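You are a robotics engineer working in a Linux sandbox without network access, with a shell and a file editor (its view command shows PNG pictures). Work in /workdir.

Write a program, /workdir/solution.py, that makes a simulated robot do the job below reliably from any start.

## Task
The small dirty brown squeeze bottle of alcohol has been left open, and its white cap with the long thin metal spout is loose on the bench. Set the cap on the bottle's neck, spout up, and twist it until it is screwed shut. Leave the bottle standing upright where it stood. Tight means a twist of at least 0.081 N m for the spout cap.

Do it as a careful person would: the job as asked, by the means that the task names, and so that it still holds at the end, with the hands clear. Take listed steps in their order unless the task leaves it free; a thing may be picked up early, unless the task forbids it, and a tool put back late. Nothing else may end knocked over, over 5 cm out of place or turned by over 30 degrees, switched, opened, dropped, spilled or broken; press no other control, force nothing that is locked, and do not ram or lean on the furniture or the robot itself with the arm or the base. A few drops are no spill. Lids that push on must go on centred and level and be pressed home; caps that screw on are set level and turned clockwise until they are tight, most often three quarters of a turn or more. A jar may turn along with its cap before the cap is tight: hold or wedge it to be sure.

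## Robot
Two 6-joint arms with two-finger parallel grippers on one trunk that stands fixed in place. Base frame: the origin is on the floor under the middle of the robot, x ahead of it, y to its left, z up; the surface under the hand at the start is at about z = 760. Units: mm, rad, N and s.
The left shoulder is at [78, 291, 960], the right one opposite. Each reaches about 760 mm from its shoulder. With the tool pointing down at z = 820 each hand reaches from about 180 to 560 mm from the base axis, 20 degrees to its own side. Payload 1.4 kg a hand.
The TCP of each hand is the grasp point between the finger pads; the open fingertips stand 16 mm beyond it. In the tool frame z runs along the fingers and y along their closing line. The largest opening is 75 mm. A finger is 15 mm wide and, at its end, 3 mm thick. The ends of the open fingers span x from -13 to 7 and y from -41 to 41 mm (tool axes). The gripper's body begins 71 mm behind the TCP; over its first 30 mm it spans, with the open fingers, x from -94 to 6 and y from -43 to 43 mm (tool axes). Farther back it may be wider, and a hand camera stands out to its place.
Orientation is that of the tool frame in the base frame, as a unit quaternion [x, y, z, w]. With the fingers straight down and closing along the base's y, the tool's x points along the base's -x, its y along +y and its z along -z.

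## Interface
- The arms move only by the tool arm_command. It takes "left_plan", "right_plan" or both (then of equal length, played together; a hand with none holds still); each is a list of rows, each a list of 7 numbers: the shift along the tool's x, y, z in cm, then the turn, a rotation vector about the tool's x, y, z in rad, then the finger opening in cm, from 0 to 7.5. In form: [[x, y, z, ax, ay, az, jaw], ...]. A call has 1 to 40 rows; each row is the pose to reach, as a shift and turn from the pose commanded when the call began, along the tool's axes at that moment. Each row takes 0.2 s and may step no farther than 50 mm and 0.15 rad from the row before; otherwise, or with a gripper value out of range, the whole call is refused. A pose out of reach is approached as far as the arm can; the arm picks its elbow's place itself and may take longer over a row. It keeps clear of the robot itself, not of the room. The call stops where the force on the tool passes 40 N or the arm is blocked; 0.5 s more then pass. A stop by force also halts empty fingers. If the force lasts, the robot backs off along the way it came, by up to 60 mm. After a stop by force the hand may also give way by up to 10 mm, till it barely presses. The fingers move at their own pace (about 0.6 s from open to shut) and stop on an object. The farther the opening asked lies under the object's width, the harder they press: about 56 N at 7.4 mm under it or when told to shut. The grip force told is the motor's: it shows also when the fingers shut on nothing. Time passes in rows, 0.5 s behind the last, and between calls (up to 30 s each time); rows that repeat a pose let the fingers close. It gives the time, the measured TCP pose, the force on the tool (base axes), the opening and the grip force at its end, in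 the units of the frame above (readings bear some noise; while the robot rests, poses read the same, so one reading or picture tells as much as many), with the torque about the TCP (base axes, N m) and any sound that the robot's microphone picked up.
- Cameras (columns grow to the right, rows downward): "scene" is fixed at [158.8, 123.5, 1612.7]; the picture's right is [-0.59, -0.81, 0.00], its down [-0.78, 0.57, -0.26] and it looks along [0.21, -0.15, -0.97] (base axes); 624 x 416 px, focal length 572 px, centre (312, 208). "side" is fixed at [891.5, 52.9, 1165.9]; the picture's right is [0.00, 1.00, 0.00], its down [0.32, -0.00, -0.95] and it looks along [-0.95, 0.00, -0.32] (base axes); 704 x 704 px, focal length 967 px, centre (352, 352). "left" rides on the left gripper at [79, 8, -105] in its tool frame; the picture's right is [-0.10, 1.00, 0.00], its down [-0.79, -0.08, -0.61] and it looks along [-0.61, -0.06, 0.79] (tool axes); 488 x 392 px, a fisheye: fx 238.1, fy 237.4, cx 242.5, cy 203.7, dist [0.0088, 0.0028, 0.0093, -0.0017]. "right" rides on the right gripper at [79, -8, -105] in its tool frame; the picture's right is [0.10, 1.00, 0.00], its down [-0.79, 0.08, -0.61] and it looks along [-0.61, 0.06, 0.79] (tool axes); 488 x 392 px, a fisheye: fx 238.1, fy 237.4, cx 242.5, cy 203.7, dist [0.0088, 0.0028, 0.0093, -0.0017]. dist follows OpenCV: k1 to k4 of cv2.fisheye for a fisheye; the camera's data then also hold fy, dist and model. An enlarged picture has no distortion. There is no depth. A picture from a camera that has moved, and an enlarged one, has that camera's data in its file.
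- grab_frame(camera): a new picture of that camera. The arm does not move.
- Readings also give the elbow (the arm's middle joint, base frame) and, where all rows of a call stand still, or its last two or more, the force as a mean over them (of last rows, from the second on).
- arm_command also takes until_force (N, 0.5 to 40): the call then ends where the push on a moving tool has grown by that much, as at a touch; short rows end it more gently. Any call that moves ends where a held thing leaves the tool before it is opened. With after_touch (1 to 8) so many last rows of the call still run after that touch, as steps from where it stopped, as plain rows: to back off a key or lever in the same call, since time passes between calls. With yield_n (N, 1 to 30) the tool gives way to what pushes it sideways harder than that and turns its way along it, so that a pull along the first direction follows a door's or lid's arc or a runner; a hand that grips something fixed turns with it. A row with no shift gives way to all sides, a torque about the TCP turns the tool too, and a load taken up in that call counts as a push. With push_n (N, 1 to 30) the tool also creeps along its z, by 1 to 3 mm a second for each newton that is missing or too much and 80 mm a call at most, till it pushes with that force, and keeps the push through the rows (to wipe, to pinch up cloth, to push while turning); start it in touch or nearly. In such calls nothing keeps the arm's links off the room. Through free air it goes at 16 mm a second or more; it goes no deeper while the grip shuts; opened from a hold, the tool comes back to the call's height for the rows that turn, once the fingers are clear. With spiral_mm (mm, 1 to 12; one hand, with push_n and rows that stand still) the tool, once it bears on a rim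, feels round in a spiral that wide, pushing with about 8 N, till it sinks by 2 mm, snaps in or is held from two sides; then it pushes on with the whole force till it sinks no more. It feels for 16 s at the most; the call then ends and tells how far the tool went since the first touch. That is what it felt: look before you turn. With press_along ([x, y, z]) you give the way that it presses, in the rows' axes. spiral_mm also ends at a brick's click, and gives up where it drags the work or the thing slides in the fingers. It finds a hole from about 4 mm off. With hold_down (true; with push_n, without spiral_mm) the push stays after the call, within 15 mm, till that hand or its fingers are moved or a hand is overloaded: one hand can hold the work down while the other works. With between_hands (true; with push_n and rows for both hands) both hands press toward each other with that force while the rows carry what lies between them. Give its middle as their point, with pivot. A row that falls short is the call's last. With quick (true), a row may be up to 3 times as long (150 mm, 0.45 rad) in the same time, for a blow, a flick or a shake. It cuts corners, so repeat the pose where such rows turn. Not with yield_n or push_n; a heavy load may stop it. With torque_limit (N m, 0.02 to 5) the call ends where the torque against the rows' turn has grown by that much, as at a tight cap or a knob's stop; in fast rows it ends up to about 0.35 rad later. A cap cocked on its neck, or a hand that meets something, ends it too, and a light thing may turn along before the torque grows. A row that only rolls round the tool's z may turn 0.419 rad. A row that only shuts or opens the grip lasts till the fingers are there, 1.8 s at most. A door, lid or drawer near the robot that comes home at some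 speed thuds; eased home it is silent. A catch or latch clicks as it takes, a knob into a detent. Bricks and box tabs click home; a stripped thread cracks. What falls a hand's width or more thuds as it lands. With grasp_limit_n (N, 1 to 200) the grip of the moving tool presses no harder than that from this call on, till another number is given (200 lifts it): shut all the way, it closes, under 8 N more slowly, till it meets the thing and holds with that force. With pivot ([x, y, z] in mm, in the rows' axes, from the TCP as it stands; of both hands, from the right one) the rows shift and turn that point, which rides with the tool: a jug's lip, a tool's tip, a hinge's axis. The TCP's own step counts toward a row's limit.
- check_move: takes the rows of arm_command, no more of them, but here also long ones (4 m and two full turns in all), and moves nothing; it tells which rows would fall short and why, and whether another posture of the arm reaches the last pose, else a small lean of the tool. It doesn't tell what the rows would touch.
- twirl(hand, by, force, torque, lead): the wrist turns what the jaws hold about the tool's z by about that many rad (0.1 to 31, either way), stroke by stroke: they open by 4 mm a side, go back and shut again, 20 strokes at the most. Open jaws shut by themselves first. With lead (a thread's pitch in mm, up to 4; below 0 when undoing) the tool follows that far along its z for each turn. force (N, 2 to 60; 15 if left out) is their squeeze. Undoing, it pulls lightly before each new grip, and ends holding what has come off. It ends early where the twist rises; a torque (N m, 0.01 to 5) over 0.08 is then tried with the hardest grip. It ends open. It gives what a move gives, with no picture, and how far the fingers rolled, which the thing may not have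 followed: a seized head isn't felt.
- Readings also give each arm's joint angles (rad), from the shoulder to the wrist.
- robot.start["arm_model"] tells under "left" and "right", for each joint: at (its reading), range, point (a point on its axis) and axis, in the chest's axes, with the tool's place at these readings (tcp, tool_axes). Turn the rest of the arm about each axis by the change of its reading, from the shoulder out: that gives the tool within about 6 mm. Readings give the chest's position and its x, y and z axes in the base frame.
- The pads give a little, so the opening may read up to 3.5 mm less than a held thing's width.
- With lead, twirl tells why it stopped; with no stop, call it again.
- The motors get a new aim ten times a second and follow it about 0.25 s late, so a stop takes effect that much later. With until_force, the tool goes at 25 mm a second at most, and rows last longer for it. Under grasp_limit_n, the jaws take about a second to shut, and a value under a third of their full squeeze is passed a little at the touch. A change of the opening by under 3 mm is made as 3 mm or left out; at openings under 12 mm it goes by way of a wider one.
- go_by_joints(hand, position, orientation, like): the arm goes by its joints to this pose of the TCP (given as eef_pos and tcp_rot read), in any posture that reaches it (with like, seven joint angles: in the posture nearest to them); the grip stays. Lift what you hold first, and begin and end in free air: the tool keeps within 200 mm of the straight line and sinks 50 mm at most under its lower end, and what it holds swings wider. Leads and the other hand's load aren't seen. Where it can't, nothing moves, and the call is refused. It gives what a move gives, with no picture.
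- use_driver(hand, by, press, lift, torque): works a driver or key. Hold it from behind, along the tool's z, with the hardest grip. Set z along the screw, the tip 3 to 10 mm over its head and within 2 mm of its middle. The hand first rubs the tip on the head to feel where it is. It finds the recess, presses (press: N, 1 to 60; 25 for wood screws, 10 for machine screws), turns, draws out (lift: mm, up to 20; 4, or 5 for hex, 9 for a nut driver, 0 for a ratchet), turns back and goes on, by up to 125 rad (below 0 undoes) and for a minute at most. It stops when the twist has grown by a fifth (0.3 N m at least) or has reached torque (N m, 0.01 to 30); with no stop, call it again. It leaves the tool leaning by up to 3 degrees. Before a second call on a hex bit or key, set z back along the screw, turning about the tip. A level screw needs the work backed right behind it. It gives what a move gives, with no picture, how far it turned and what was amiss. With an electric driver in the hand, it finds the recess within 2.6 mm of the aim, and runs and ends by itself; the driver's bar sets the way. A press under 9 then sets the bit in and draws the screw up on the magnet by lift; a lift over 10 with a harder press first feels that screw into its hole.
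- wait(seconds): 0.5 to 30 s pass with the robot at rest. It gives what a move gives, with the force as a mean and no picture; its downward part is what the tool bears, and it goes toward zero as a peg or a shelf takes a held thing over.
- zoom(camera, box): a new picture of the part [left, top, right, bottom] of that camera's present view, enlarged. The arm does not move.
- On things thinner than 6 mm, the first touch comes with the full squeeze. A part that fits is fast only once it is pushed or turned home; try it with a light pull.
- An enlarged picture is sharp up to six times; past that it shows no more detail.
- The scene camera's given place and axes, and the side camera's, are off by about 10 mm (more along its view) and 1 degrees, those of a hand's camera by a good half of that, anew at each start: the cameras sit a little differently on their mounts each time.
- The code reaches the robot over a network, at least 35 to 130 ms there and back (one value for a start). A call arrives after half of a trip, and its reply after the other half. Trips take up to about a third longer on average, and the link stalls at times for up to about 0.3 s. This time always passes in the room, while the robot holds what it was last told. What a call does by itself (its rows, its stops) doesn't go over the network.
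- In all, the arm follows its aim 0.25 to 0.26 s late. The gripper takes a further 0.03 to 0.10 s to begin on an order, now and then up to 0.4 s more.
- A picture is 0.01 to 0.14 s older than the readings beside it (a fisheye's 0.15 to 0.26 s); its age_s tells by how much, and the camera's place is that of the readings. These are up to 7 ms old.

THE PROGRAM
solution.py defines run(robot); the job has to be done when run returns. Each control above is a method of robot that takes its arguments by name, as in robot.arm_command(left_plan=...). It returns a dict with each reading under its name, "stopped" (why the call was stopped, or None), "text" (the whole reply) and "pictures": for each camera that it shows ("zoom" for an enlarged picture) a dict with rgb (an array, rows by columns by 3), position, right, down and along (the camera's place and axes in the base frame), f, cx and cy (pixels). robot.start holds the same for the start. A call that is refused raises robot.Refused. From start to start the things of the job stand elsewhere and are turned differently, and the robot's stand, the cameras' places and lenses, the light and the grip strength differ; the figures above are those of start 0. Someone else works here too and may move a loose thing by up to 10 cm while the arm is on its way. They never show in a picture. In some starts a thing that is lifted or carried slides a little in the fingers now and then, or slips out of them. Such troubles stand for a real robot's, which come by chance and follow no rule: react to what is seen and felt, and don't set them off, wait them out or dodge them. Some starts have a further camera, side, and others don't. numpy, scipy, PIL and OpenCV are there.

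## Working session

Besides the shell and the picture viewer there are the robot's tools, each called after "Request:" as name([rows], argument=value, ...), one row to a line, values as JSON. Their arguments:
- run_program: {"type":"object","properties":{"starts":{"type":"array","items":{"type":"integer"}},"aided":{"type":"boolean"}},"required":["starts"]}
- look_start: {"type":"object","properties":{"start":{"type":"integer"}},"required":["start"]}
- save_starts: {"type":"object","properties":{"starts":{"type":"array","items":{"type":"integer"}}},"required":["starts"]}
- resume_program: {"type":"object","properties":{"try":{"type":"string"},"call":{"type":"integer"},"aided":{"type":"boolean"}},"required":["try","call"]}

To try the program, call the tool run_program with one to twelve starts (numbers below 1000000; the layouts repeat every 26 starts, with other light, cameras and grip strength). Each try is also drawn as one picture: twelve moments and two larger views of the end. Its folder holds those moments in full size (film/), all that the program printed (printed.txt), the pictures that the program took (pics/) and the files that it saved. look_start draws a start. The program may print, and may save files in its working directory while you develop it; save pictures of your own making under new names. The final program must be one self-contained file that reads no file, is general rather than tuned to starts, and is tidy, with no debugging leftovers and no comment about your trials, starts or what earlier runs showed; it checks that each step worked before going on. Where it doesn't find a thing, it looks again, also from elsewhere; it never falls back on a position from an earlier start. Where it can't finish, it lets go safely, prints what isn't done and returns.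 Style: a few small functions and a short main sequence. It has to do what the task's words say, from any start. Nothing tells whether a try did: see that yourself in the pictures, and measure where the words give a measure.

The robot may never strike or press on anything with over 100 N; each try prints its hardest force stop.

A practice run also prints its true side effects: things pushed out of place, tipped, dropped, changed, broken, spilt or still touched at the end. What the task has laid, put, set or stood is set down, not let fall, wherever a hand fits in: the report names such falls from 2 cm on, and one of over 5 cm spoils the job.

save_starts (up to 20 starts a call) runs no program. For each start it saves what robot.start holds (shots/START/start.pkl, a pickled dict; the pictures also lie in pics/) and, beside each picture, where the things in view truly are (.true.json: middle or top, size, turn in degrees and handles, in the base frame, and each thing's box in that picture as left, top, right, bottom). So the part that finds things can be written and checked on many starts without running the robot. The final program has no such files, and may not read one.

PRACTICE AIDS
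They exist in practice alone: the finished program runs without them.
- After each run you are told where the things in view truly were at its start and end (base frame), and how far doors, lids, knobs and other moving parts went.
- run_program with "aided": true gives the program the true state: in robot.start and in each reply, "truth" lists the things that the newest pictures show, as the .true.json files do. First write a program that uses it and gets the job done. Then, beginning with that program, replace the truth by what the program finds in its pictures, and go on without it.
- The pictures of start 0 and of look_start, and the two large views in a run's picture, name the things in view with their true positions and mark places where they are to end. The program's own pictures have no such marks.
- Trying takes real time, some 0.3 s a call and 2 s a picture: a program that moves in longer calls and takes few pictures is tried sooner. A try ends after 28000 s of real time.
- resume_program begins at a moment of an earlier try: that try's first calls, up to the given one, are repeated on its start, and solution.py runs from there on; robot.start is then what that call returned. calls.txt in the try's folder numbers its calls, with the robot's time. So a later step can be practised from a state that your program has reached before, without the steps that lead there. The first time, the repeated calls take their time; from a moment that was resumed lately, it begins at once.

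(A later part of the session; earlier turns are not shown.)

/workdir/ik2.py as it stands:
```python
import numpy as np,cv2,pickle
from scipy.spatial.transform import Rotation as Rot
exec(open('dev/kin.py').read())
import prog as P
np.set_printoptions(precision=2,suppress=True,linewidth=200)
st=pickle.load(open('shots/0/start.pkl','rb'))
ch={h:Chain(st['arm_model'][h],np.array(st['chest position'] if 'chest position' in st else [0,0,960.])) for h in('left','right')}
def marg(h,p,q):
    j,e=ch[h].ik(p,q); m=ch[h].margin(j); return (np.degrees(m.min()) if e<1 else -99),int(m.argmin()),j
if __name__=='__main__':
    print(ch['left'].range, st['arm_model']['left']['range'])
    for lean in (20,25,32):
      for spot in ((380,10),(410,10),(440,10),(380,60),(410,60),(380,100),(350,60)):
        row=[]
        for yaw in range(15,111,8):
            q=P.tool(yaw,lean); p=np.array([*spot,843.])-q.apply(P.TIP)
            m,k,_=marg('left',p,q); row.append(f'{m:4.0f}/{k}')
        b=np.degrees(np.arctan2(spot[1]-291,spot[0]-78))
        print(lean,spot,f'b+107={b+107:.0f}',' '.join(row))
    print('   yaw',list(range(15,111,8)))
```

Request:
run_program(starts=[2080,2081,2082,2083,2084,2085,2086,2087,2088,2089,2090,2091])

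```text
start 2080: the program ran to its end; ended at 302 s after 223 calls; force stops 0; side effects: none; picture: runs/060_start2080/film.png
truly, at the start (base frame, mm): alcohol squeeze bottle middle [403.0, 17.0, 802.0], turned 84.0 degrees; spout cap middle [360.0, 60.0, 782.0], turned 90.0 degrees; bottle side middle [405.0, 31.0, 797.0], slid to -0.0 (shut 0.0, open 5.0); three-wing screwdriver middle [547.0, 172.0, 822.0], turned 90.0 degrees; flat screwdriver middle [547.0, 148.0, 822.0], turned 90.0 degrees; star screwdriver middle [547.0, 124.0, 822.0], turned 90.0 degrees; screwdriver rack middle [545.0, 135.0, 794.0], turned 90.0 degrees; bottle cap middle [610.0, 265.0, 872.0], turned 30.0 degrees; customer phone middle [585.0, -145.0, 764.0], turned 92.0 degrees; customer phone middle [582.0, -58.0, 764.0], turned 88.0 degrees; alcohol refill bottle middle [610.0, 265.0, 817.0], turned 30.0 degrees; bit case lid middle [582.0, -265.0, 780.0], turned to -0.0 degrees (shut 0.0, open 110.0); bit case middle [580.0, -265.0, 769.0], turned 90.0 degrees; replacement battery middle [585.0, 30.0, 762.0], turned 93.0 degrees; bottle cap middle [640.0, 345.0, 892.0], turned 30.0 degrees; parts tray middle [640.0, 155.0, 767.0], turned 90.0 degrees
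truly, at the end (base frame, mm): alcohol squeeze bottle middle [399.0, 17.0, 802.0], turned 80.0 degrees; three-wing screwdriver middle [547.0, 172.0, 822.0], turned 90.0 degrees; solder reel middle [560.0, -370.0, 774.0], turned 110.0 degrees; spout cap middle [399.0, 17.0, 867.0], turned 175.0 degrees; soldering iron middle [555.0, 433.0, 798.0], turned 90.0 degrees; flat screwdriver middle [547.0, 148.0, 822.0], turned 90.0 degrees; bottle cap middle [610.0, 265.0, 872.0], turned 30.0 degrees; bottle side middle [401.0, 31.0, 797.0], slid to -0.0 (shut 0.0, open 5.0); star screwdriver middle [547.0, 124.0, 822.0], turned 90.0 degrees; iron rest middle [555.0, 460.0, 781.0], turned 90.0 degrees; bit case lid middle [582.0, -265.0, 780.0], turned to -0.0 degrees (shut 0.0, open 110.0); bottle cap middle [640.0, 345.0, 892.0], turned 30.0 degrees; bit case middle [580.0, -265.0, 769.0], turned 90.0 degrees; screwdriver rack middle [545.0, 135.0, 794.0], turned 90.0 degrees; alcohol refill bottle middle [610.0, 265.0, 817.0], turned 30.0 degrees; distilled water bottle middle [640.0, 345.0, 827.0], turned 30.0 degrees
truly, parts that move: bottle side slides from 0 (shut) to 5 (open) mm: -0 at the start, -0 to -0 on the way, -0 at the end; bit case lid turns from 0 (shut) to 110 (open) degrees: -0 at the start, -0 to -0 on the way, -0 at the end
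Done: the cap is screwed tight and the bottle stands where it stood.

start 2081: the program ran to its end; ended at 314 s after 246 calls; force stops 0; side effects: none; picture: runs/060_start2081/film.png
truly, at the start (base frame, mm): alcohol squeeze bottle middle [415.0, -72.0, 802.0], turned 49.0 degrees; bottle side middle [425.0, -61.0, 797.0], slid to -0.0 (shut 0.0, open 5.0); spout cap middle [360.0, -40.0, 782.0], turned 90.0 degrees; flat screwdriver middle [547.0, 48.0, 822.0], turned 90.0 degrees; three-wing screwdriver middle [547.0, 72.0, 822.0], turned 90.0 degrees; star screwdriver middle [547.0, 24.0, 822.0], turned 90.0 degrees; screwdriver rack middle [545.0, 35.0, 794.0], turned 90.0 degrees; customer phone middle [582.0, -158.0, 764.0], turned 88.0 degrees; bottle cap middle [610.0, 165.0, 872.0], turned 30.0 degrees; replacement battery middle [585.0, -70.0, 762.0], turned 93.0 degrees; customer phone middle [585.0, -245.0, 764.0], turned 92.0 degrees; alcohol refill bottle middle [610.0, 165.0, 817.0], turned 30.0 degrees; bit case lid middle [582.0, -365.0, 780.0], turned to -0.0 degrees (shut 0.0, open 110.0); bit case middle [580.0, -365.0, 769.0], turned 90.0 degrees; bottle cap middle [640.0, 245.0, 892.0], turned 30.0 degrees; parts tray middle [640.0, 55.0, 767.0], turned 90.0 degrees
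truly, at the end (base frame, mm): alcohol squeeze bottle middle [414.0, -73.0, 802.0], turned 26.0 degrees; soldering iron middle [555.0, 333.0, 798.0], turned 90.0 degrees; iron rest middle [555.0, 360.0, 781.0], turned 90.0 degrees; spout cap middle [414.0, -73.0, 867.0], turned 155.0 degrees; bottle cap middle [640.0, 245.0, 892.0], turned 30.0 degrees; bottle side middle [427.0, -67.0, 797.0], slid to -0.0 (shut 0.0, open 5.0); bottle cap middle [610.0, 165.0, 872.0], turned 30.0 degrees; bit case lid middle [582.0, -365.0, 780.0], turned to -0.0 degrees (shut 0.0, open 110.0); soldering dial middle [647.0, 451.0, 844.0], turned to 0.0 degrees (shut 0.0, open 180.0); bit case middle [580.0, -365.0, 769.0], turned 90.0 degrees; solder reel middle [560.0, -470.0, 774.0], turned 110.0 degrees; distilled water bottle middle [640.0, 245.0, 827.0], turned 30.0 degrees; alcohol refill bottle middle [610.0, 165.0, 817.0], turned 30.0 degrees; three-wing screwdriver middle [547.0, 72.0, 822.0], turned 90.0 degrees; customer phone middle [585.0, -245.0, 764.0], turned 92.0 degrees; flat screwdriver middle [547.0, 48.0, 822.0], turned 90.0 degrees
truly, parts that move: bottle side slides from 0 (shut) to 5 (open) mm: -0 at the start, -0 to 1.9 on the way, -0 at the end; bit case lid turns from 0 (shut) to 110 (open) degrees: -0 at the start, -0 to -0 on the way, -0 at the end; soldering dial turns from 0 (shut) to 180 (open) degrees: 0 at the start, 0 to 0 on the way, 0 at the end
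Done: the cap is screwed tight and the bottle stands where it stood.

start 2082: the program ran to its end; ended at 310 s after 235 calls; force stops 0; side effects: none; picture: runs/060_start2082/film.png
truly, at the start (base frame, mm): alcohol squeeze bottle middle [451.0, -61.0, 802.0], turned 147.0 degrees; spout cap middle [360.0, -40.0, 782.0], turned 90.0 degrees; bottle side middle [439.0, -53.0, 797.0], slid to -0.0 (shut 0.0, open 5.0); three-wing screwdriver middle [547.0, 72.0, 822.0], turned 90.0 degrees; flat screwdriver middle [547.0, 48.0, 822.0], turned 90.0 degrees; star screwdriver middle [547.0, 24.0, 822.0], turned 90.0 degrees; bottle cap middle [610.0, 165.0, 872.0], turned 30.0 degrees; screwdriver rack middle [545.0, 35.0, 794.0], turned 90.0 degrees; alcohol refill bottle middle [610.0, 165.0, 817.0], turned 30.0 degrees; bottle cap middle [640.0, 245.0, 892.0], turned 30.0 degrees; customer phone middle [582.0, -158.0, 764.0], turned 88.0 degrees; customer phone middle [585.0, -245.0, 764.0], turned 92.0 degrees; soldering iron middle [555.0, 333.0, 798.0], turned 90.0 degrees; replacement battery middle [585.0, -70.0, 762.0], turned 93.0 degrees; distilled water bottle middle [640.0, 245.0, 827.0], turned 30.0 degrees; parts tray middle [640.0, 55.0, 767.0], turned 90.0 degrees
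truly, at the end (base frame, mm): alcohol squeeze bottle middle [454.0, -62.0, 802.0], turned 165.0 degrees; spout cap middle [454.0, -62.0, 867.0], turned -172.0 degrees; soldering iron middle [555.0, 333.0, 798.0], turned 90.0 degrees; bottle side middle [441.0, -59.0, 797.0], slid to -0.0 (shut 0.0, open 5.0); iron rest middle [555.0, 360.0, 781.0], turned 90.0 degrees; bit case lid middle [582.0, -365.0, 780.0], turned to -0.0 degrees (shut 0.0, open 110.0); bit case middle [580.0, -365.0, 769.0], turned 90.0 degrees; solder reel middle [560.0, -470.0, 774.0], turned 110.0 degrees; customer phone middle [585.0, -245.0, 764.0], turned 92.0 degrees; bottle cap middle [640.0, 245.0, 892.0], turned 30.0 degrees; bottle cap middle [610.0, 165.0, 872.0], turned 30.0 degrees; three-wing screwdriver middle [547.0, 72.0, 822.0], turned 90.0 degrees; customer phone middle [582.0, -158.0, 764.0], turned 88.0 degrees; alcohol refill bottle middle [610.0, 165.0, 817.0], turned 30.0 degrees; flat screwdriver middle [547.0, 48.0, 822.0], turned 90.0 degrees; distilled water bottle middle [640.0, 245.0, 827.0], turned 30.0 degrees
truly, parts that move: bottle side slides from 0 (shut) to 5 (open) mm: -0 at the start, -0 to 1.3 on the way, -0 at the end; bit case lid turns from 0 (shut) to 110 (open) degrees: -0 at the start, -0 to -0 on the way, -0 at the end
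Done: the cap is screwed tight and the bottle stands where it stood.

start 2083: the program ran to its end; ended at 497 s after 392 calls; force stops 0; side effects: none; picture: runs/060_start2083/film.png
truly, at the start (base frame, mm): alcohol squeeze bottle middle [464.0, -64.0, 802.0], turned -161.0 degrees; bottle side middle [451.0, -69.0, 797.0], slid to -0.0 (shut 0.0, open 5.0); spout cap middle [410.0, -40.0, 782.0], turned 90.0 degrees; three-wing screwdriver middle [597.0, 72.0, 822.0], turned 90.0 degrees; flat screwdriver middle [597.0, 48.0, 822.0], turned 90.0 degrees; star screwdriver middle [597.0, 24.0, 822.0], turned 90.0 degrees; screwdriver rack middle [595.0, 35.0, 794.0], turned 90.0 degrees; customer phone middle [632.0, -158.0, 764.0], turned 88.0 degrees; bottle cap middle [660.0, 165.0, 872.0], turned 30.0 degrees; customer phone middle [635.0, -245.0, 764.0], turned 92.0 degrees; replacement battery middle [635.0, -70.0, 762.0], turned 93.0 degrees; alcohol refill bottle middle [660.0, 165.0, 817.0], turned 30.0 degrees
truly, at the end (base frame, mm): alcohol squeeze bottle middle [466.0, -64.0, 802.0], turned 165.0 degrees; spout cap middle [466.0, -64.0, 867.0], turned 137.0 degrees; bottle side middle [452.0, -60.0, 797.0], slid to -0.0 (shut 0.0, open 5.0); soldering iron middle [605.0, 333.0, 798.0], turned 90.0 degrees; iron rest middle [605.0, 360.0, 781.0], turned 90.0 degrees; bit case lid middle [632.0, -365.0, 780.0], turned to -0.0 degrees (shut 0.0, open 110.0); bit case middle [630.0, -365.0, 769.0], turned 90.0 degrees; solder reel middle [610.0, -470.0, 774.0], turned 110.0 degrees; customer phone middle [635.0, -245.0, 764.0], turned 92.0 degrees; bottle cap middle [690.0, 245.0, 892.0], turned 30.0 degrees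; soldering iron cord middle [604.0, 542.0, 764.0]; bottle cap middle [660.0, 165.0, 872.0], turned 30.0 degrees; three-wing screwdriver middle [597.0, 72.0, 822.0], turned 90.0 degrees
truly, parts that move: bottle side slides from 0 (shut) to 5 (open) mm: -0 at the start, -0 to 2.4 on the way, -0 at the end; bit case lid turns from 0 (shut) to 110 (open) degrees: -0 at the start, -0 to -0 on the way, -0 at the end
Trouble: the right hand does not get to its place.
Trouble: the right hand was stopped: stopped in row 14 (right hand): the arm was blocked; the commanded pose is now the measured one.
Done: the cap is screwed tight and the bottle stands where it stood.

start 2084: the program ran to its end; ended at 487 s after 361 calls; force stops 0; side effects: none; picture: runs/060_start2084/film.png
truly, at the start (base frame, mm): alcohol squeeze bottle middle [519.0, -34.0, 802.0], turned 1.0 degrees; spout cap middle [410.0, 10.0, 782.0], turned 90.0 degrees; flat screwdriver middle [597.0, 98.0, 822.0], turned 90.0 degrees; star screwdriver middle [597.0, 74.0, 822.0], turned 90.0 degrees; three-wing screwdriver middle [597.0, 122.0, 822.0], turned 90.0 degrees; screwdriver rack middle [595.0, 85.0, 794.0], turned 90.0 degrees; customer phone middle [632.0, -108.0, 764.0], turned 88.0 degrees; customer phone middle [635.0, -195.0, 764.0], turned 92.0 degrees; replacement battery middle [635.0, -20.0, 762.0], turned 93.0 degrees; bit case lid middle [632.0, -315.0, 780.0], turned to -0.0 degrees (shut 0.0, open 110.0); bottle cap middle [660.0, 215.0, 872.0], turned 30.0 degrees; bit case middle [630.0, -315.0, 769.0], turned 90.0 degrees
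truly, at the end (base frame, mm): alcohol squeeze bottle middle [518.0, -31.0, 802.0], turned 18.0 degrees; soldering iron middle [605.0, 383.0, 798.0], turned 90.0 degrees; iron rest middle [605.0, 410.0, 781.0], turned 90.0 degrees; solder reel middle [610.0, -420.0, 774.0], turned 110.0 degrees; three-wing screwdriver middle [597.0, 122.0, 822.0], turned 90.0 degrees; spout cap middle [518.0, -31.0, 867.0], turned -173.0 degrees; bit case lid middle [632.0, -315.0, 780.0], turned to -0.0 degrees (shut 0.0, open 110.0); bit case middle [630.0, -315.0, 769.0], turned 90.0 degrees; bottle cap middle [660.0, 215.0, 872.0], turned 30.0 degrees; flat screwdriver middle [597.0, 98.0, 822.0], turned 90.0 degrees; bottle cap middle [690.0, 295.0, 892.0], turned 30.0 degrees
truly, parts that move: bit case lid turns from 0 (shut) to 110 (open) degrees: -0 at the start, -0 to -0 on the way, -0 at the end; bottle side slides from 0 (shut) to 5 (open) mm: -0 at the start, -0 to 2 on the way, -0 at the end
Trouble: the right hand does not get clear.
Trouble: the bottle is not where it was expected.
Trouble: the right hand was stopped: stopped in row 14 (right hand): the arm was blocked; the commanded pose is now the measured one.
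Trouble: the right hand does not get clear.
Trouble: the bottle is not where it was expected.
Not done: the cap is tight, but the bottle is not seen standing where it stood.

start 2085: the program ran to its end; ended at 312 s after 238 calls; force stops 0; side effects: none; picture: runs/060_start2085/film.png
truly, at the start (base frame, mm): alcohol squeeze bottle middle [399.0, -44.0, 802.0], turned -83.0 degrees; spout cap middle [360.0, 60.0, 782.0], turned 90.0 degrees; bottle side middle [401.0, -58.0, 797.0], slid to -0.0 (shut 0.0, open 5.0); star screwdriver middle [547.0, 124.0, 822.0], turned 90.0 degrees; flat screwdriver middle [547.0, 148.0, 822.0], turned 90.0 degrees; three-wing screwdriver middle [547.0, 172.0, 822.0], turned 90.0 degrees; screwdriver rack middle [545.0, 135.0, 794.0], turned 90.0 degrees; bottle cap middle [610.0, 265.0, 872.0], turned 30.0 degrees; bit case lid middle [582.0, -265.0, 780.0], turned to -0.0 degrees (shut 0.0, open 110.0); customer phone middle [585.0, -145.0, 764.0], turned 92.0 degrees; bit case middle [580.0, -265.0, 769.0], turned 90.0 degrees; replacement battery middle [585.0, 30.0, 762.0], turned 93.0 degrees; alcohol refill bottle middle [610.0, 265.0, 817.0], turned 30.0 degrees; customer phone middle [582.0, -58.0, 764.0], turned 88.0 degrees; solder reel middle [560.0, -370.0, 774.0], turned 110.0 degrees; bottle cap middle [640.0, 345.0, 892.0], turned 30.0 degrees
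truly, at the end (base frame, mm): alcohol squeeze bottle middle [399.0, -44.0, 802.0], turned -85.0 degrees; spout cap middle [399.0, -44.0, 867.0], turned 171.0 degrees; bottle side middle [400.0, -58.0, 797.0], slid to -0.0 (shut 0.0, open 5.0); solder reel middle [560.0, -370.0, 774.0], turned 110.0 degrees; three-wing screwdriver middle [547.0, 172.0, 822.0], turned 90.0 degrees; flat screwdriver middle [547.0, 148.0, 822.0], turned 90.0 degrees; bottle cap middle [610.0, 265.0, 872.0], turned 30.0 degrees; bit case lid middle [582.0, -265.0, 780.0], turned to -0.0 degrees (shut 0.0, open 110.0); star screwdriver middle [547.0, 124.0, 822.0], turned 90.0 degrees; bit case middle [580.0, -265.0, 769.0], turned 90.0 degrees; bottle cap middle [640.0, 345.0, 892.0], turned 30.0 degrees; screwdriver rack middle [545.0, 135.0, 794.0], turned 90.0 degrees; alcohol refill bottle middle [610.0, 265.0, 817.0], turned 30.0 degrees; distilled water bottle middle [640.0, 345.0, 827.0], turned 30.0 degrees; customer phone middle [585.0, -145.0, 764.0], turned 92.0 degrees
truly, parts that move: bottle side slides from 0 (shut) to 5 (open) mm: -0 at the start, -0 to -0 on the way, -0 at the end; bit case lid turns from 0 (shut) to 110 (open) degrees: -0 at the start, -0 to -0 on the way, -0 at the end
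Done: the cap is screwed tight and the bottle stands where it stood.

start 2086: the program ran to its end; ended at 369 s after 279 calls; force stops 0; side effects: none; picture: runs/060_start2086/film.png
truly, at the start (base frame, mm): alcohol squeeze bottle middle [405.0, -62.0, 802.0], turned 151.0 degrees; bottle side middle [393.0, -55.0, 797.0], slid to -0.0 (shut 0.0, open 5.0); spout cap middle [360.0, 60.0, 782.0], turned 90.0 degrees; star screwdriver middle [547.0, 124.0, 822.0], turned 90.0 degrees; flat screwdriver middle [547.0, 148.0, 822.0], turned 90.0 degrees; three-wing screwdriver middle [547.0, 172.0, 822.0], turned 90.0 degrees; screwdriver rack middle [545.0, 135.0, 794.0], turned 90.0 degrees; bottle cap middle [610.0, 265.0, 872.0], turned 30.0 degrees; customer phone middle [585.0, -145.0, 764.0], turned 92.0 degrees; customer phone middle [582.0, -58.0, 764.0], turned 88.0 degrees; replacement battery middle [585.0, 30.0, 762.0], turned 93.0 degrees; bit case lid middle [582.0, -265.0, 780.0], turned to -0.0 degrees (shut 0.0, open 110.0); alcohol refill bottle middle [610.0, 265.0, 817.0], turned 30.0 degrees; bit case middle [580.0, -265.0, 769.0], turned 90.0 degrees; parts tray middle [640.0, 155.0, 767.0], turned 90.0 degrees; bottle cap middle [640.0, 345.0, 892.0], turned 30.0 degrees
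truly, at the end (base frame, mm): alcohol squeeze bottle middle [403.0, -62.0, 802.0], turned 140.0 degrees; three-wing screwdriver middle [547.0, 172.0, 822.0], turned 90.0 degrees; flat screwdriver middle [547.0, 148.0, 822.0], turned 90.0 degrees; bottle cap middle [610.0, 265.0, 872.0], turned 30.0 degrees; soldering iron middle [555.0, 433.0, 798.0], turned 90.0 degrees; spout cap middle [403.0, -62.0, 867.0], turned 155.0 degrees; star screwdriver middle [547.0, 124.0, 822.0], turned 90.0 degrees; iron rest middle [555.0, 460.0, 781.0], turned 90.0 degrees; bottle cap middle [640.0, 345.0, 892.0], turned 30.0 degrees; screwdriver rack middle [545.0, 135.0, 794.0], turned 90.0 degrees; alcohol refill bottle middle [610.0, 265.0, 817.0], turned 30.0 degrees; solder reel middle [560.0, -370.0, 774.0], turned 110.0 degrees; bottle side middle [392.0, -52.0, 797.0], slid to -0.0 (shut 0.0, open 5.0); distilled water bottle middle [640.0, 345.0, 827.0], turned 30.0 degrees; bit case lid middle [582.0, -265.0, 780.0], turned to -0.0 degrees (shut 0.0, open 110.0); bit case middle [580.0, -265.0, 769.0], turned 90.0 degrees
truly, parts that move: bottle side slides from 0 (shut) to 5 (open) mm: -0 at the start, -0 to 0.9 on the way, -0 at the end; bit case lid turns from 0 (shut) to 110 (open) degrees: -0 at the start, -0 to -0 on the way, -0 at the end
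Done: the cap is screwed tight and the bottle stands where it stood.

start 2087: the program ran to its end; ended at 331 s after 250 calls; force stops 0; side effects: none; picture: runs/060_start2087/film.png
truly, at the start (base frame, mm): alcohol squeeze bottle middle [510.0, -193.0, 802.0], turned 71.0 degrees; spout cap middle [410.0, -40.0, 782.0], turned 90.0 degrees; bottle side middle [515.0, -179.0, 797.0], slid to -0.0 (shut 0.0, open 5.0); star screwdriver middle [597.0, 24.0, 822.0], turned 90.0 degrees; flat screwdriver middle [597.0, 48.0, 822.0], turned 90.0 degrees; three-wing screwdriver middle [597.0, 72.0, 822.0], turned 90.0 degrees; screwdriver rack middle [595.0, 35.0, 794.0], turned 90.0 degrees; customer phone middle [635.0, -245.0, 764.0], turned 92.0 degrees; bit case lid middle [631.0, -365.0, 780.0], turned to -0.0 degrees (shut 0.0, open 110.0); bit case middle [630.0, -365.0, 769.0], turned 90.0 degrees; customer phone middle [632.0, -158.0, 764.0], turned 88.0 degrees; bottle cap middle [660.0, 165.0, 872.0], turned 30.0 degrees; solder reel middle [610.0, -470.0, 774.0], turned 110.0 degrees; replacement battery middle [635.0, -70.0, 762.0], turned 93.0 degrees
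truly, at the end (base frame, mm): alcohol squeeze bottle middle [513.0, -194.0, 802.0], turned 69.0 degrees; spout cap middle [513.0, -194.0, 867.0], turned 154.0 degrees; bottle side middle [518.0, -180.0, 797.0], slid to -0.0 (shut 0.0, open 5.0); soldering iron middle [605.0, 333.0, 798.0], turned 90.0 degrees; iron rest middle [605.0, 360.0, 781.0], turned 90.0 degrees; bit case lid middle [631.0, -365.0, 780.0], turned to -0.0 degrees (shut 0.0, open 110.0); bit case middle [630.0, -365.0, 769.0], turned 90.0 degrees; solder reel middle [610.0, -470.0, 774.0], turned 110.0 degrees; customer phone middle [635.0, -245.0, 764.0], turned 92.0 degrees
truly, parts that move: bottle side slides from 0 (shut) to 5 (open) mm: -0 at the start, -0 to -0 on the way, -0 at the end; bit case lid turns from 0 (shut) to 110 (open) degrees: -0 at the start, -0 to -0 on the way, -0 at the end
Done: the cap is screwed tight and the bottle stands where it stood.

start 2088: the program ran to its end; ended at 335 s after 274 calls; force stops 0; side effects: none; picture: runs/060_start2088/film.png
truly, at the start (base frame, mm): alcohol squeeze bottle middle [413.0, -67.0, 802.0], turned -50.0 degrees; bottle side middle [422.0, -78.0, 797.0], slid to -0.0 (shut 0.0, open 5.0); spout cap middle [360.0, -40.0, 782.0], turned 90.0 degrees; flat screwdriver middle [547.0, 48.0, 822.0], turned 90.0 degrees; three-wing screwdriver middle [547.0, 72.0, 822.0], turned 90.0 degrees; star screwdriver middle [547.0, 24.0, 822.0], turned 90.0 degrees; screwdriver rack middle [545.0, 35.0, 794.0], turned 90.0 degrees; customer phone middle [582.0, -158.0, 764.0], turned 88.0 degrees; replacement battery middle [585.0, -70.0, 762.0], turned 93.0 degrees; bottle cap middle [610.0, 165.0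, 872.0], turned 30.0 degrees; customer phone middle [585.0, -245.0, 764.0], turned 92.0 degrees; alcohol refill bottle middle [610.0, 165.0, 817.0], turned 30.0 degrees; bit case lid middle [582.0, -365.0, 780.0], turned to -0.0 degrees (shut 0.0, open 110.0); bit case middle [580.0, -365.0, 769.0], turned 90.0 degrees; bottle cap middle [640.0, 245.0, 892.0], turned 30.0 degrees; parts tray middle [640.0, 55.0, 767.0], turned 90.0 degrees
truly, at the end (base frame, mm): alcohol squeeze bottle middle [411.0, -65.0, 802.0], turned -51.0 degrees; spout cap middle [411.0, -65.0, 867.0], turned 177.0 degrees; soldering iron middle [555.0, 333.0, 798.0], turned 90.0 degrees; bottle side middle [420.0, -77.0, 797.0], slid to -0.0 (shut 0.0, open 5.0); iron rest middle [555.0, 360.0, 781.0], turned 90.0 degrees; bit case lid middle [582.0, -365.0, 780.0], turned to -0.0 degrees (shut 0.0, open 110.0); bit case middle [580.0, -365.0, 769.0], turned 90.0 degrees; solder reel middle [560.0, -470.0, 774.0], turned 110.0 degrees; bottle cap middle [640.0, 245.0, 892.0], turned 30.0 degrees; customer phone middle [585.0, -245.0, 764.0], turned 92.0 degrees; bottle cap middle [610.0, 165.0, 872.0], turned 30.0 degrees; soldering iron cord middle [554.0, 542.0, 764.0]; three-wing screwdriver middle [547.0, 72.0, 822.0], turned 90.0 degrees; distilled water bottle middle [640.0, 245.0, 827.0], turned 30.0 degrees; soldering dial middle [647.0, 451.0, 844.0], turned to 0.0 degrees (shut 0.0, open 180.0); alcohol refill bottle middle [610.0, 165.0, 817.0], turned 30.0 degrees
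truly, parts that move: bottle side slides from 0 (shut) to 5 (open) mm: -0 at the start, -0 to -0 on the way, -0 at the end; bit case lid turns from 0 (shut) to 110 (open) degrees: -0 at the start, -0 to -0 on the way, -0 at the end; soldering dial turns from 0 (shut) to 180 (open) degrees: 0 at the start, 0 to 0 on the way, 0 at the end
Done: the cap is screwed tight and the bottle stands where it stood.

start 2089: the program ran to its end; ended at 410 s after 297 calls; force stops 0; side effects: none; picture: runs/060_start2089/film.png
truly, at the start (base frame, mm): alcohol squeeze bottle middle [445.0, -101.0, 802.0], turned 179.0 degrees; spout cap middle [360.0, -40.0, 782.0], turned 90.0 degrees; bottle side middle [431.0, -101.0, 797.0], slid to -0.0 (shut 0.0, open 5.0); three-wing screwdriver middle [547.0, 72.0, 822.0], turned 90.0 degrees; flat screwdriver middle [547.0, 48.0, 822.0], turned 90.0 degrees; star screwdriver middle [547.0, 24.0, 822.0], turned 90.0 degrees; screwdriver rack middle [545.0, 35.0, 794.0], turned 90.0 degrees; bottle cap middle [610.0, 165.0, 872.0], turned 30.0 degrees; customer phone middle [582.0, -158.0, 764.0], turned 88.0 degrees; alcohol refill bottle middle [610.0, 165.0, 817.0], turned 30.0 degrees; customer phone middle [585.0, -245.0, 764.0], turned 92.0 degrees; replacement battery middle [585.0, -70.0, 762.0], turned 93.0 degrees; bottle cap middle [640.0, 245.0, 892.0], turned 30.0 degrees; bit case lid middle [581.0, -365.0, 780.0], turned to -0.0 degrees (shut 0.0, open 110.0); parts tray middle [640.0, 55.0, 767.0], turned 90.0 degrees; bit case middle [580.0, -365.0, 769.0], turned 90.0 degrees
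truly, at the end (base frame, mm): alcohol squeeze bottle middle [447.0, -105.0, 802.0], turned 160.0 degrees; spout cap middle [447.0, -105.0, 867.0], turned 151.0 degrees; soldering iron middle [555.0, 333.0, 798.0], turned 90.0 degrees; bottle side middle [434.0, -100.0, 797.0], slid to -0.0 (shut 0.0, open 5.0); iron rest middle [555.0, 360.0, 781.0], turned 90.0 degrees; bit case lid middle [581.0, -365.0, 780.0], turned to -0.0 degrees (shut 0.0, open 110.0); bit case middle [580.0, -365.0, 769.0], turned 90.0 degrees; solder reel middle [560.0, -470.0, 774.0], turned 110.0 degrees; customer phone middle [585.0, -245.0, 764.0], turned 92.0 degrees; bottle cap middle [640.0, 245.0, 892.0], turned 30.0 degrees; bottle cap middle [610.0, 165.0, 872.0], turned 30.0 degrees; three-wing screwdriver middle [547.0, 72.0, 822.0], turned 90.0 degrees; distilled water bottle middle [640.0, 245.0, 827.0], turned 30.0 degrees; alcohol refill bottle middle [610.0, 165.0, 817.0], turned 30.0 degrees; customer phone middle [582.0, -158.0, 764.0], turned 88.0 degrees; soldering dial middle [647.0, 451.0, 844.0], turned to 0.0 degrees (shut 0.0, open 180.0)
truly, parts that move: bottle side slides from 0 (shut) to 5 (open) mm: -0 at the start, -0 to 2.4 on the way, -0 at the end; bit case lid turns from 0 (shut) to 110 (open) degrees: -0 at the start, -0 to -0 on the way, -0 at the end; soldering dial turns from 0 (shut) to 180 (open) degrees: 0 at the start, 0 to 0 on the way, 0 at the end
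Done: the cap is screwed tight and the bottle stands where it stood.

start 2090: the program ran to its end; ended at 414 s after 300 calls; force stops 0; side effects: none; picture: runs/060_start2090/film.png
truly, at the start (base frame, mm): alcohol squeeze bottle middle [459.0, -126.0, 802.0], turned -14.0 degrees; spout cap middle [360.0, 10.0, 782.0], turned 90.0 degrees; bottle side middle [473.0, -129.0, 797.0], slid to -0.0 (shut 0.0, open 5.0); star screwdriver middle [547.0, 74.0, 822.0], turned 90.0 degrees; flat screwdriver middle [547.0, 98.0, 822.0], turned 90.0 degrees; three-wing screwdriver middle [547.0, 122.0, 822.0], turned 90.0 degrees; screwdriver rack middle [545.0, 85.0, 794.0], turned 90.0 degrees; bit case lid middle [582.0, -315.0, 780.0], turned to -0.0 degrees (shut 0.0, open 110.0); bit case middle [580.0, -315.0, 769.0], turned 90.0 degrees; customer phone middle [585.0, -195.0, 764.0], turned 92.0 degrees; solder reel middle [560.0, -420.0, 774.0], turned 110.0 degrees; customer phone middle [582.0, -108.0, 764.0], turned 88.0 degrees; bottle cap middle [610.0, 215.0, 872.0], turned 30.0 degrees; jar lid middle [675.0, -290.0, 832.0], turned 100.0 degrees; replacement battery middle [585.0, -20.0, 762.0], turned 93.0 degrees; waste solvent jar middle [675.0, -290.0, 797.0], turned 100.0 degrees
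truly, at the end (base frame, mm): alcohol squeeze bottle middle [460.0, -124.0, 802.0], turned -18.0 degrees; spout cap middle [460.0, -124.0, 867.0], turned 160.0 degrees; bottle side middle [473.0, -128.0, 797.0], slid to -0.0 (shut 0.0, open 5.0); solder reel middle [560.0, -420.0, 774.0], turned 110.0 degrees; bit case lid middle [582.0, -315.0, 780.0], turned to -0.0 degrees (shut 0.0, open 110.0); bit case middle [580.0, -315.0, 769.0], turned 90.0 degrees; three-wing screwdriver middle [547.0, 122.0, 822.0], turned 90.0 degrees; bottle cap middle [610.0, 215.0, 872.0], turned 30.0 degrees; bottle cap middle [640.0, 295.0, 892.0], turned 30.0 degrees; flat screwdriver middle [547.0, 98.0, 822.0], turned 90.0 degrees; alcohol refill bottle middle [610.0, 215.0, 817.0], turned 30.0 degrees; customer phone middle [585.0, -195.0, 764.0], turned 92.0 degrees; star screwdriver middle [547.0, 74.0, 822.0], turned 90.0 degrees; distilled water bottle middle [640.0, 295.0, 827.0], turned 30.0 degrees; screwdriver rack middle [545.0, 85.0, 794.0], turned 90.0 degrees; jar lid middle [675.0, -290.0, 832.0], turned 100.0 degrees
truly, parts that move: bottle side slides from 0 (shut) to 5 (open) mm: -0 at the start, -0 to 2.3 on the way, -0 at the end; bit case lid turns from 0 (shut) to 110 (open) degrees: -0 at the start, -0 to -0 on the way, -0 at the end
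Done: the cap is screwed tight and the bottle stands where it stood.

start 2091: the program ran to its end; ended at 329 s after 253 calls; force stops 0; side effects: none; picture: runs/060_start2091/film.png
truly, at the start (base frame, mm): alcohol squeeze bottle middle [441.0, -57.0, 802.0], turned 178.0 degrees; bottle side middle [427.0, -56.0, 797.0], slid to -0.0 (shut 0.0, open 5.0); spout cap middle [410.0, 60.0, 782.0], turned 90.0 degrees; star screwdriver middle [597.0, 124.0, 822.0], turned 90.0 degrees; flat screwdriver middle [597.0, 148.0, 822.0], turned 90.0 degrees; three-wing screwdriver middle [597.0, 172.0, 822.0], turned 90.0 degrees; screwdriver rack middle [595.0, 135.0, 794.0], turned 90.0 degrees; customer phone middle [635.0, -145.0, 764.0], turned 92.0 degrees; customer phone middle [632.0, -58.0, 764.0], turned 88.0 degrees; bit case lid middle [632.0, -265.0, 780.0], turned to -0.0 degrees (shut 0.0, open 110.0); bit case middle [630.0, -265.0, 769.0], turned 90.0 degrees; replacement battery middle [635.0, 30.0, 762.0], turned 93.0 degrees; solder reel middle [610.0, -370.0, 774.0], turned 110.0 degrees
truly, at the end (base frame, mm): alcohol squeeze bottle middle [442.0, -57.0, 802.0], turned 170.0 degrees; spout cap middle [442.0, -57.0, 867.0], turned 156.0 degrees; bottle side middle [428.0, -55.0, 797.0], slid to -0.0 (shut 0.0, open 5.0); soldering iron middle [605.0, 433.0, 798.0], turned 90.0 degrees; three-wing screwdriver middle [597.0, 172.0, 822.0], turned 90.0 degrees; solder reel middle [610.0, -370.0, 774.0], turned 110.0 degrees; iron rest middle [605.0, 460.0, 781.0], turned 90.0 degrees; flat screwdriver middle [597.0, 148.0, 822.0], turned 90.0 degrees; bottle cap middle [660.0, 265.0, 872.0], turned 30.0 degrees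; bit case lid middle [632.0, -265.0, 780.0], turned to -0.0 degrees (shut 0.0, open 110.0); star screwdriver middle [597.0, 124.0, 822.0], turned 90.0 degrees; bit case middle [630.0, -265.0, 769.0], turned 90.0 degrees; bottle cap middle [690.0, 345.0, 892.0], turned 30.0 degrees; screwdriver rack middle [595.0, 135.0, 794.0], turned 90.0 degrees; alcohol refill bottle middle [660.0, 265.0, 817.0], turned 30.0 degrees
truly, parts that move: bottle side slides from 0 (shut) to 5 (open) mm: -0 at the start, -0 to 2.1 on the way, -0 at the end; bit case lid turns from 0 (shut) to 110 (open) degrees: -0 at the start, -0 to -0 on the way, -0 at the end
Done: the cap is screwed tight and the bottle stands where it stood.
```

View /workdir/runs/060_start2084/film.png

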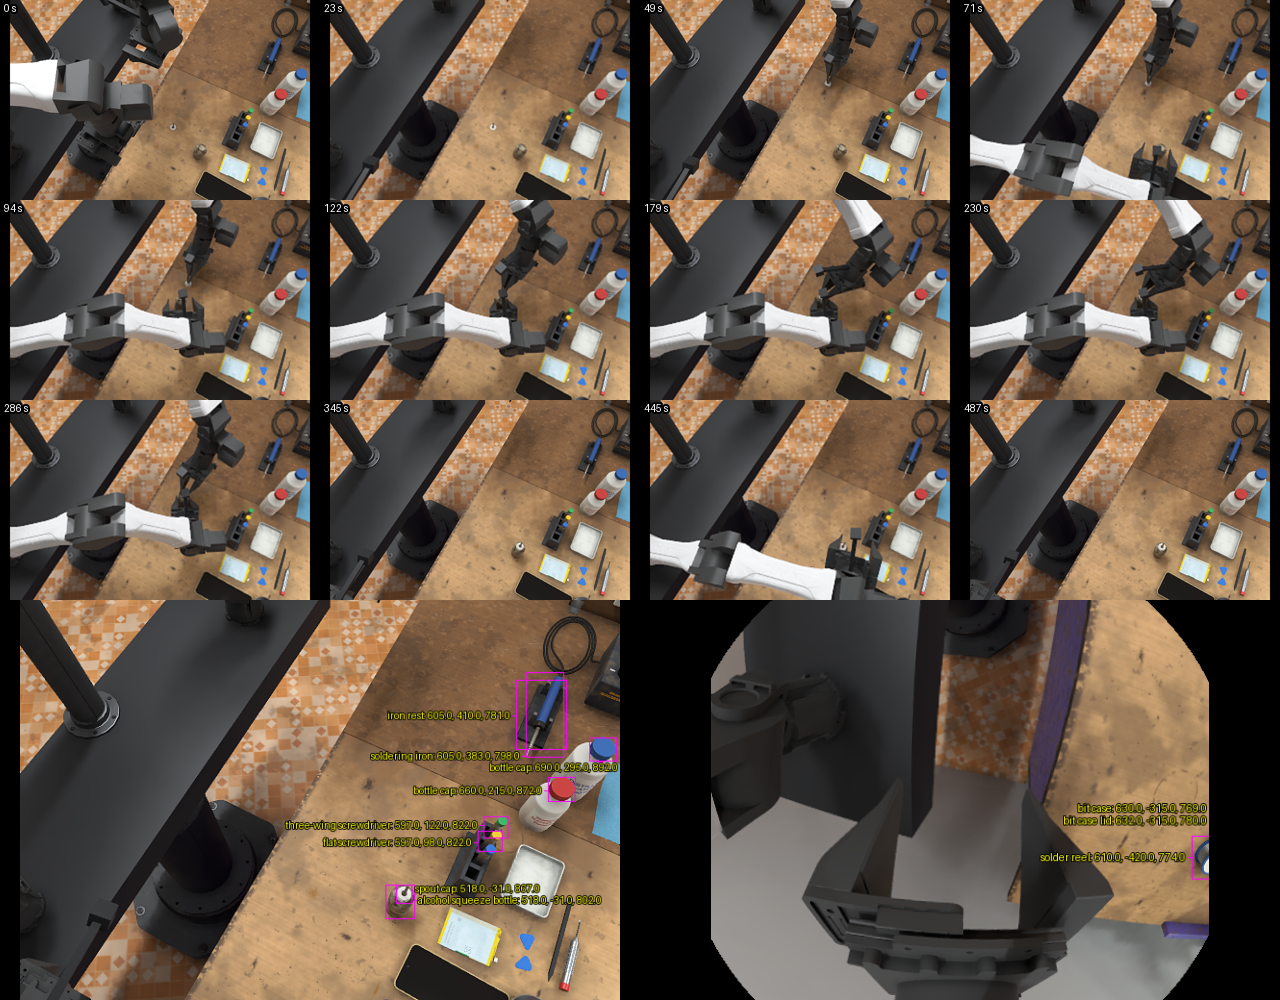

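```bash
cd /workdir && ls runs/060_start2084; grep -n "" runs/060_start2084/calls.txt | cut -c1-200 | sed -n 215,365p
```

```text
calls.txt
film
film.png
pics
printed.txt
solution.py
215:215 296.9 s arm_command
216:216 297.0 s grab_frame
217:217 298.6 s arm_command
218:218 299.6 s arm_command
219:219 300.4 s arm_command
220:220 301.2 s arm_command
221:221 302.0 s arm_command
222:222 302.8 s arm_command
223:223 304.0 s arm_command
224:224 304.1 s grab_frame
225:225 304.9 s zoom
226:226 306.1 s arm_command
227:227 307.0 s arm_command
228:228 307.8 s arm_command
229:229 310.4 s arm_command
230:230 313.2 s arm_command
231:231 314.4 s arm_command
232:232 316.2 s arm_command
233:233 318.0 s arm_command
234:234 319.9 s arm_command
235:235 321.7 s arm_command
236:236 322.7 s arm_command
237:237 322.8 s grab_frame
238:238 324.5 s arm_command
239:239 325.2 s arm_command
240:240 326.0 s arm_command
241:241 326.8 s arm_command
242:242 327.6 s arm_command
243:243 328.4 s arm_command
244:244 329.2 s arm_command
245:245 330.4 s arm_command
246:246 332.3 s arm_command
247:247 333.3 s arm_command
248:248 334.3 s arm_command
249:249 335.3 s arm_command
250:250 336.1 s arm_command
251:251 337.1 s arm_command
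252:252 338.1 s arm_command
253:253 339.1 s arm_command
254:254 343.0 s arm_command
255:255 343.8 s arm_command
256:256 344.6 s arm_command
257:257 344.7 s grab_frame
258:258 348.2 s arm_command
259:259 348.3 s zoom
260:260 348.5 s grab_frame
261:261 353.2 s arm_command
262:262 356.6 s arm_command
263:263 356.7 s zoom
264:264 356.9 s grab_frame
265:265 361.1 s arm_command
266:266 361.2 s grab_frame
267:267 364.9 s arm_command
268:268 365.0 s grab_frame
269:269 366.1 s zoom
270:270 367.4 s arm_command
271:271 367.5 s grab_frame
272:272 368.4 s zoom
273:273 369.7 s arm_command
274:274 370.4 s arm_command
275:275 371.4 s arm_command
276:276 372.9 s arm_command
277:277 374.1 s arm_command
278:278 375.1 s arm_command
279:279 376.0 s arm_command
280:280 379.9 s arm_command
281:281 380.9 s arm_command
282:282 381.7 s arm_command
283:283 382.7 s arm_command
284:284 383.5 s arm_command
285:285 384.3 s arm_command
286:286 385.1 s arm_command
287:287 385.2 s grab_frame
288:288 388.7 s arm_command
289:289 388.8 s zoom
290:290 389.0 s grab_frame
291:291 393.3 s arm_command
292:292 396.7 s arm_command
293:293 396.7 s zoom
294:294 397.0 s grab_frame
295:295 401.0 s arm_command
296:296 401.1 s grab_frame
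297:297 404.6 s arm_command
298:298 404.7 s grab_frame
299:299 405.7 s zoom
300:300 407.2 s arm_command
301:301 407.2 s grab_frame
302:302 408.3 s zoom
303:303 410.3 s arm_command
304:304 411.1 s arm_command
305:305 411.9 s arm_command
306:306 412.6 s arm_command
307:307 413.4 s arm_command
308:308 414.2 s arm_command
309:309 414.3 s grab_frame
310:310 415.4 s zoom
311:311 416.6 s arm_command
312:312 417.4 s arm_command
313:313 418.5 s arm_command
314:314 419.3 s arm_command
315:315 420.1 s arm_command
316:316 422.7 s arm_command
317:317 425.5 s arm_command
318:318 427.5 s arm_command
319:319 428.7 s arm_command
320:320 430.2 s arm_command
321:321 432.2 s arm_command
322:322 434.2 s arm_command
323:323 435.2 s arm_command
324:324 435.3 s grab_frame
325:325 437.1 s arm_command
326:326 437.9 s arm_command
327:327 439.7 s arm_command
328:328 440.9 s arm_command
329:329 442.3 s arm_command
330:330 443.1 s arm_command
331:331 444.2 s arm_command
332:332 445.2 s arm_command
333:333 446.0 s arm_command
334:334 447.0 s arm_command
335:335 448.0 s arm_command
336:336 448.9 s arm_command
337:337 452.3 s arm_command
338:338 453.1 s arm_command
339:339 453.9 s arm_command
340:340 454.0 s grab_frame
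341:341 457.5 s arm_command
342:342 457.6 s zoom
343:343 457.9 s grab_frame
344:344 462.1 s arm_command
345:345 465.5 s arm_command
346:346 465.6 s zoom
347:347 465.8 s grab_frame
348:348 469.8 s arm_command
349:349 469.9 s grab_frame
350:350 473.4 s arm_command
351:351 473.5 s grab_frame
352:352 474.7 s zoom
353:353 476.3 s arm_command
354:354 476.4 s grab_frame
355:355 477.6 s zoom
356:356 478.9 s arm_command
357:357 479.7 s arm_command
358:358 480.7 s arm_command
359:359 482.3 s arm_command
360:360 483.3 s arm_command
361:361 487.2 s arm_command
```

```bash
cd /workdir && cat dev/wrap.py; cat jl.py; cat ik3.py | head -80; cat prog.py dev/wrap.py > solution.py
```

```text
# ======================= development wrapper =======================
import pickle as _pk, time as _time
np.set_printoptions(precision=1,suppress=True,linewidth=200)
_LOG=[]; _OUT=[]; _FITS=[]
def say(*a): _OUT.append(f'[{len(_LOG)}] '+' '.join(str(x) for x in a))
def truth():
    for n,t,k,r,_ in _LOG[::-1]:
        if 'truth' in r: return {t['name']:t for t in r['truth']}
    return {}
def tr2():
    T=truth()
    if not T: return ''
    c,b,s=T.get('spout cap'),T.get('alcohol squeeze bottle'),T.get('bottle side')
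    f=lambda t:'-' if t is None else f"{int(t['centre'][0])},{int(t['centre'][1])},{t['foot_top_z'][0]:.0f} y{t['yaw']:.0f} t{t['tilt']}"
    return '| cap '+f(c)+' bot '+f(b)+(f" s{s['now']}" if s else '')
class _Proxy:
    def __init__(s,r): s._r=r; s.start=r.start; s.Refused=r.Refused
    def __getattr__(s,name):
        def call(**k):
            r=getattr(s._r,name)(**k)
            _LOG.append((name,name if name!='zoom' and name!='grab_frame' else name[0]+k['camera'],k,dict(r),None))
            x=[l[:130] for l in r['text'].split('\n') if l and name=='arm_command' and not l.startswith(('clock','left_','right_','chest','left joints','right joints','stops so far'))]
            if x: say('   !',x,tr2())
            return r
        return call
def _trace(owner,name,fmt):
    get=owner.__getitem__ if isinstance(owner,dict) else lambda n:getattr(owner,n)
    f=get(name)
    def g(*a,**k):
        n=len(_LOG); r=f(*a,**k); m=fmt(r,len(_LOG)-n,*a,**k)
        if m: say(m)
        return r
    if isinstance(owner,dict): owner[name]=g
    else: setattr(owner,name,g)
_trace(Hand,'look',lambda r,n,h:f'look {h.name[0]} {r is not None} dp {h.offset} dq {np.degrees(h.twist.as_rotvec())}')
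_trace(Hand,'settle',lambda r,n,h,p,q,**k:f'settle {h.name[0]} n={n} e={h.error(p,q)[0]}')
_trace(Hand,'grip',lambda r,n,h,f,*a,**k:f'grip {h.name[0]} {r} {h.reading("grip_force")} {tr2()}')
_trace(Hand,'lower',lambda r,n,h,pl,*a,**k:f'lower {h.name[0]} n={n} e={h.place_of(h.load)-pl} F={h.reading("contact_force")} {tr2()}')
_trace(Hand,'carry',lambda r,n,h,pl,*a,**k:f'carry {h.name[0]} n={n} e={h.place_of(h.load)-pl} {tr2()}')
_trace(Hand,'twist_about',lambda r,n,h,ax,ang,*a,**k:f'twist {"True" if "torque" in r else "Left" if r else "False"} tip {h.place_of(TIP)-ax} Tz {h.reading("torque")[2]:.2f} {tr2()}' if ang<0 and h.name=='left' else '' if h.name=='left' else f'swv {ang} {tr2()}')
_trace(Hand,'calibrate',lambda r,n,h,*a:f'mount {h.name} n={n} {h.mount[0]}')
_f=fit
def _fit(r,n,v,sh,foot,*a,**k):
    nm=[k for k,x in globals().items() if x is sh]
    if not nm: return f'fit {type(sh).__name__} {r[0]} {r[1]:.2f}'
    _FITS.append((len(_LOG),nm[0],v.position,v.rotation.as_quat(),foot,r))
    return f'fit {nm[0]} {r[0]} d={r[0]-foot} s={r[1]:.2f} {tr2()}'
_trace(globals(),'fit',_fit)
_trace(globals(),'find',lambda r,n,v,sh,*a:f'find {sh.name} {r}')
_F=Failed.__init__
def _fi(s,*a):
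    _F(s,*a); say('FAILED',*a,tr2())
Failed.__init__=_fi
for _n in ('survey','take_cap','take_bottle','bring_bottle','steady_bottle','snug_cap','seat_cap','screw_cap','put_back','let_go','take_anew'):
    def _w(f,n):
        def g(*a,**k):
            say('=====',n,tr2()); return f(*a,**k)
        return g
    globals()[_n]=_w(globals()[_n],_n)
_hc=has_caught
def has_caught(l,r):
    n=len(_LOG); z=l.pose()[0][2],r.pose()[0][2]; ok=_hc(l,r)
    L=[(x[3]['left_eef_pos'][2]+l.offset[2]-z[0],x[3]['right_eef_pos'][2]+r.offset[2]-z[1]) for x in _LOG[n:]]
    say('pull',ok,' '.join(f'{a:.1f}/{b:.1f}' for a,b in L),tr2()); return ok
_run=run
def run(robot):
    t=_time.time()
    try: _run(_Proxy(robot))
    except Exception as e:
        import traceback; say(traceback.format_exc()); print('EXC',repr(e))
    finally:
        say('end',tr2(),f'real {_time.time()-t:.0f}')
        open('trace.txt','w').write('\n'.join(_OUT)+'\n')
        _pk.dump((dict(robot.start),_LOG),open('log.pkl','wb')); _pk.dump(_FITS,open('fits.pkl','wb'))
import pickle,sys,glob,numpy as np,re
np.set_printoptions(precision=2,suppress=True,linewidth=200)
first=True
for d in sorted(sum([glob.glob(f'runs/{a}*') for a in sys.argv[1:]],[])):
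    if not glob.glob(d+'/log.pkl'): continue
    st,log=pickle.load(open(d+'/log.pkl','rb'))
    tr=open(d+'/trace.txt').read()
    g=lambda s:[int(x) for x in re.findall(r'\[(\d+)\] ===== '+s,tr)]
    if not g('seat_cap') or not g('put_back'): continue
    a,b=g('seat_cap')[0],g('take_anew')[0]-4
    s=d[5:].ljust(18)
    for h,lo,hi in (('left',a+3,b),('right',g('take_bottle')[0]+3,len(log)-5)):
        m=st['arm_model'][h]
        R=np.array(m['range'])
        if first: print(h,R.tolist())
        Q=np.array([r[h+'_joint angles'] for n,t,k,r,_ in log[lo:hi] if h+'_plan' in k])
        s+=f' {h[0]} lo {(Q-R[:,0]).min(0)[3:].round(2)} hi {(R[:,1]-Q).min(0)[3:].round(2)}'
    first=False
    print(s)
from ik2 import *
sh=np.array([78,-291.])
for lean,h in ((48,53),(48,105),(48,165),(33,165),(20,165),(5,165)):
    print('lean',lean,'h',h)
    for x in (330,380,430,480,530,580):
        row=[]
        for y in range(-330,121,50):
            b=np.degrees(np.arctan2(y-sh[1],x-sh[0]))
            q=P.tool(b-112,lean); p=np.array([x,y,760.+h])-q.apply([3.3,0,3.7])
            m,k,_=marg('right',p,q); row.append(f'{m:4.0f}/{k}')
        print(' ',x,' '.join(row))
print(list(range(-330,121,50)))
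```

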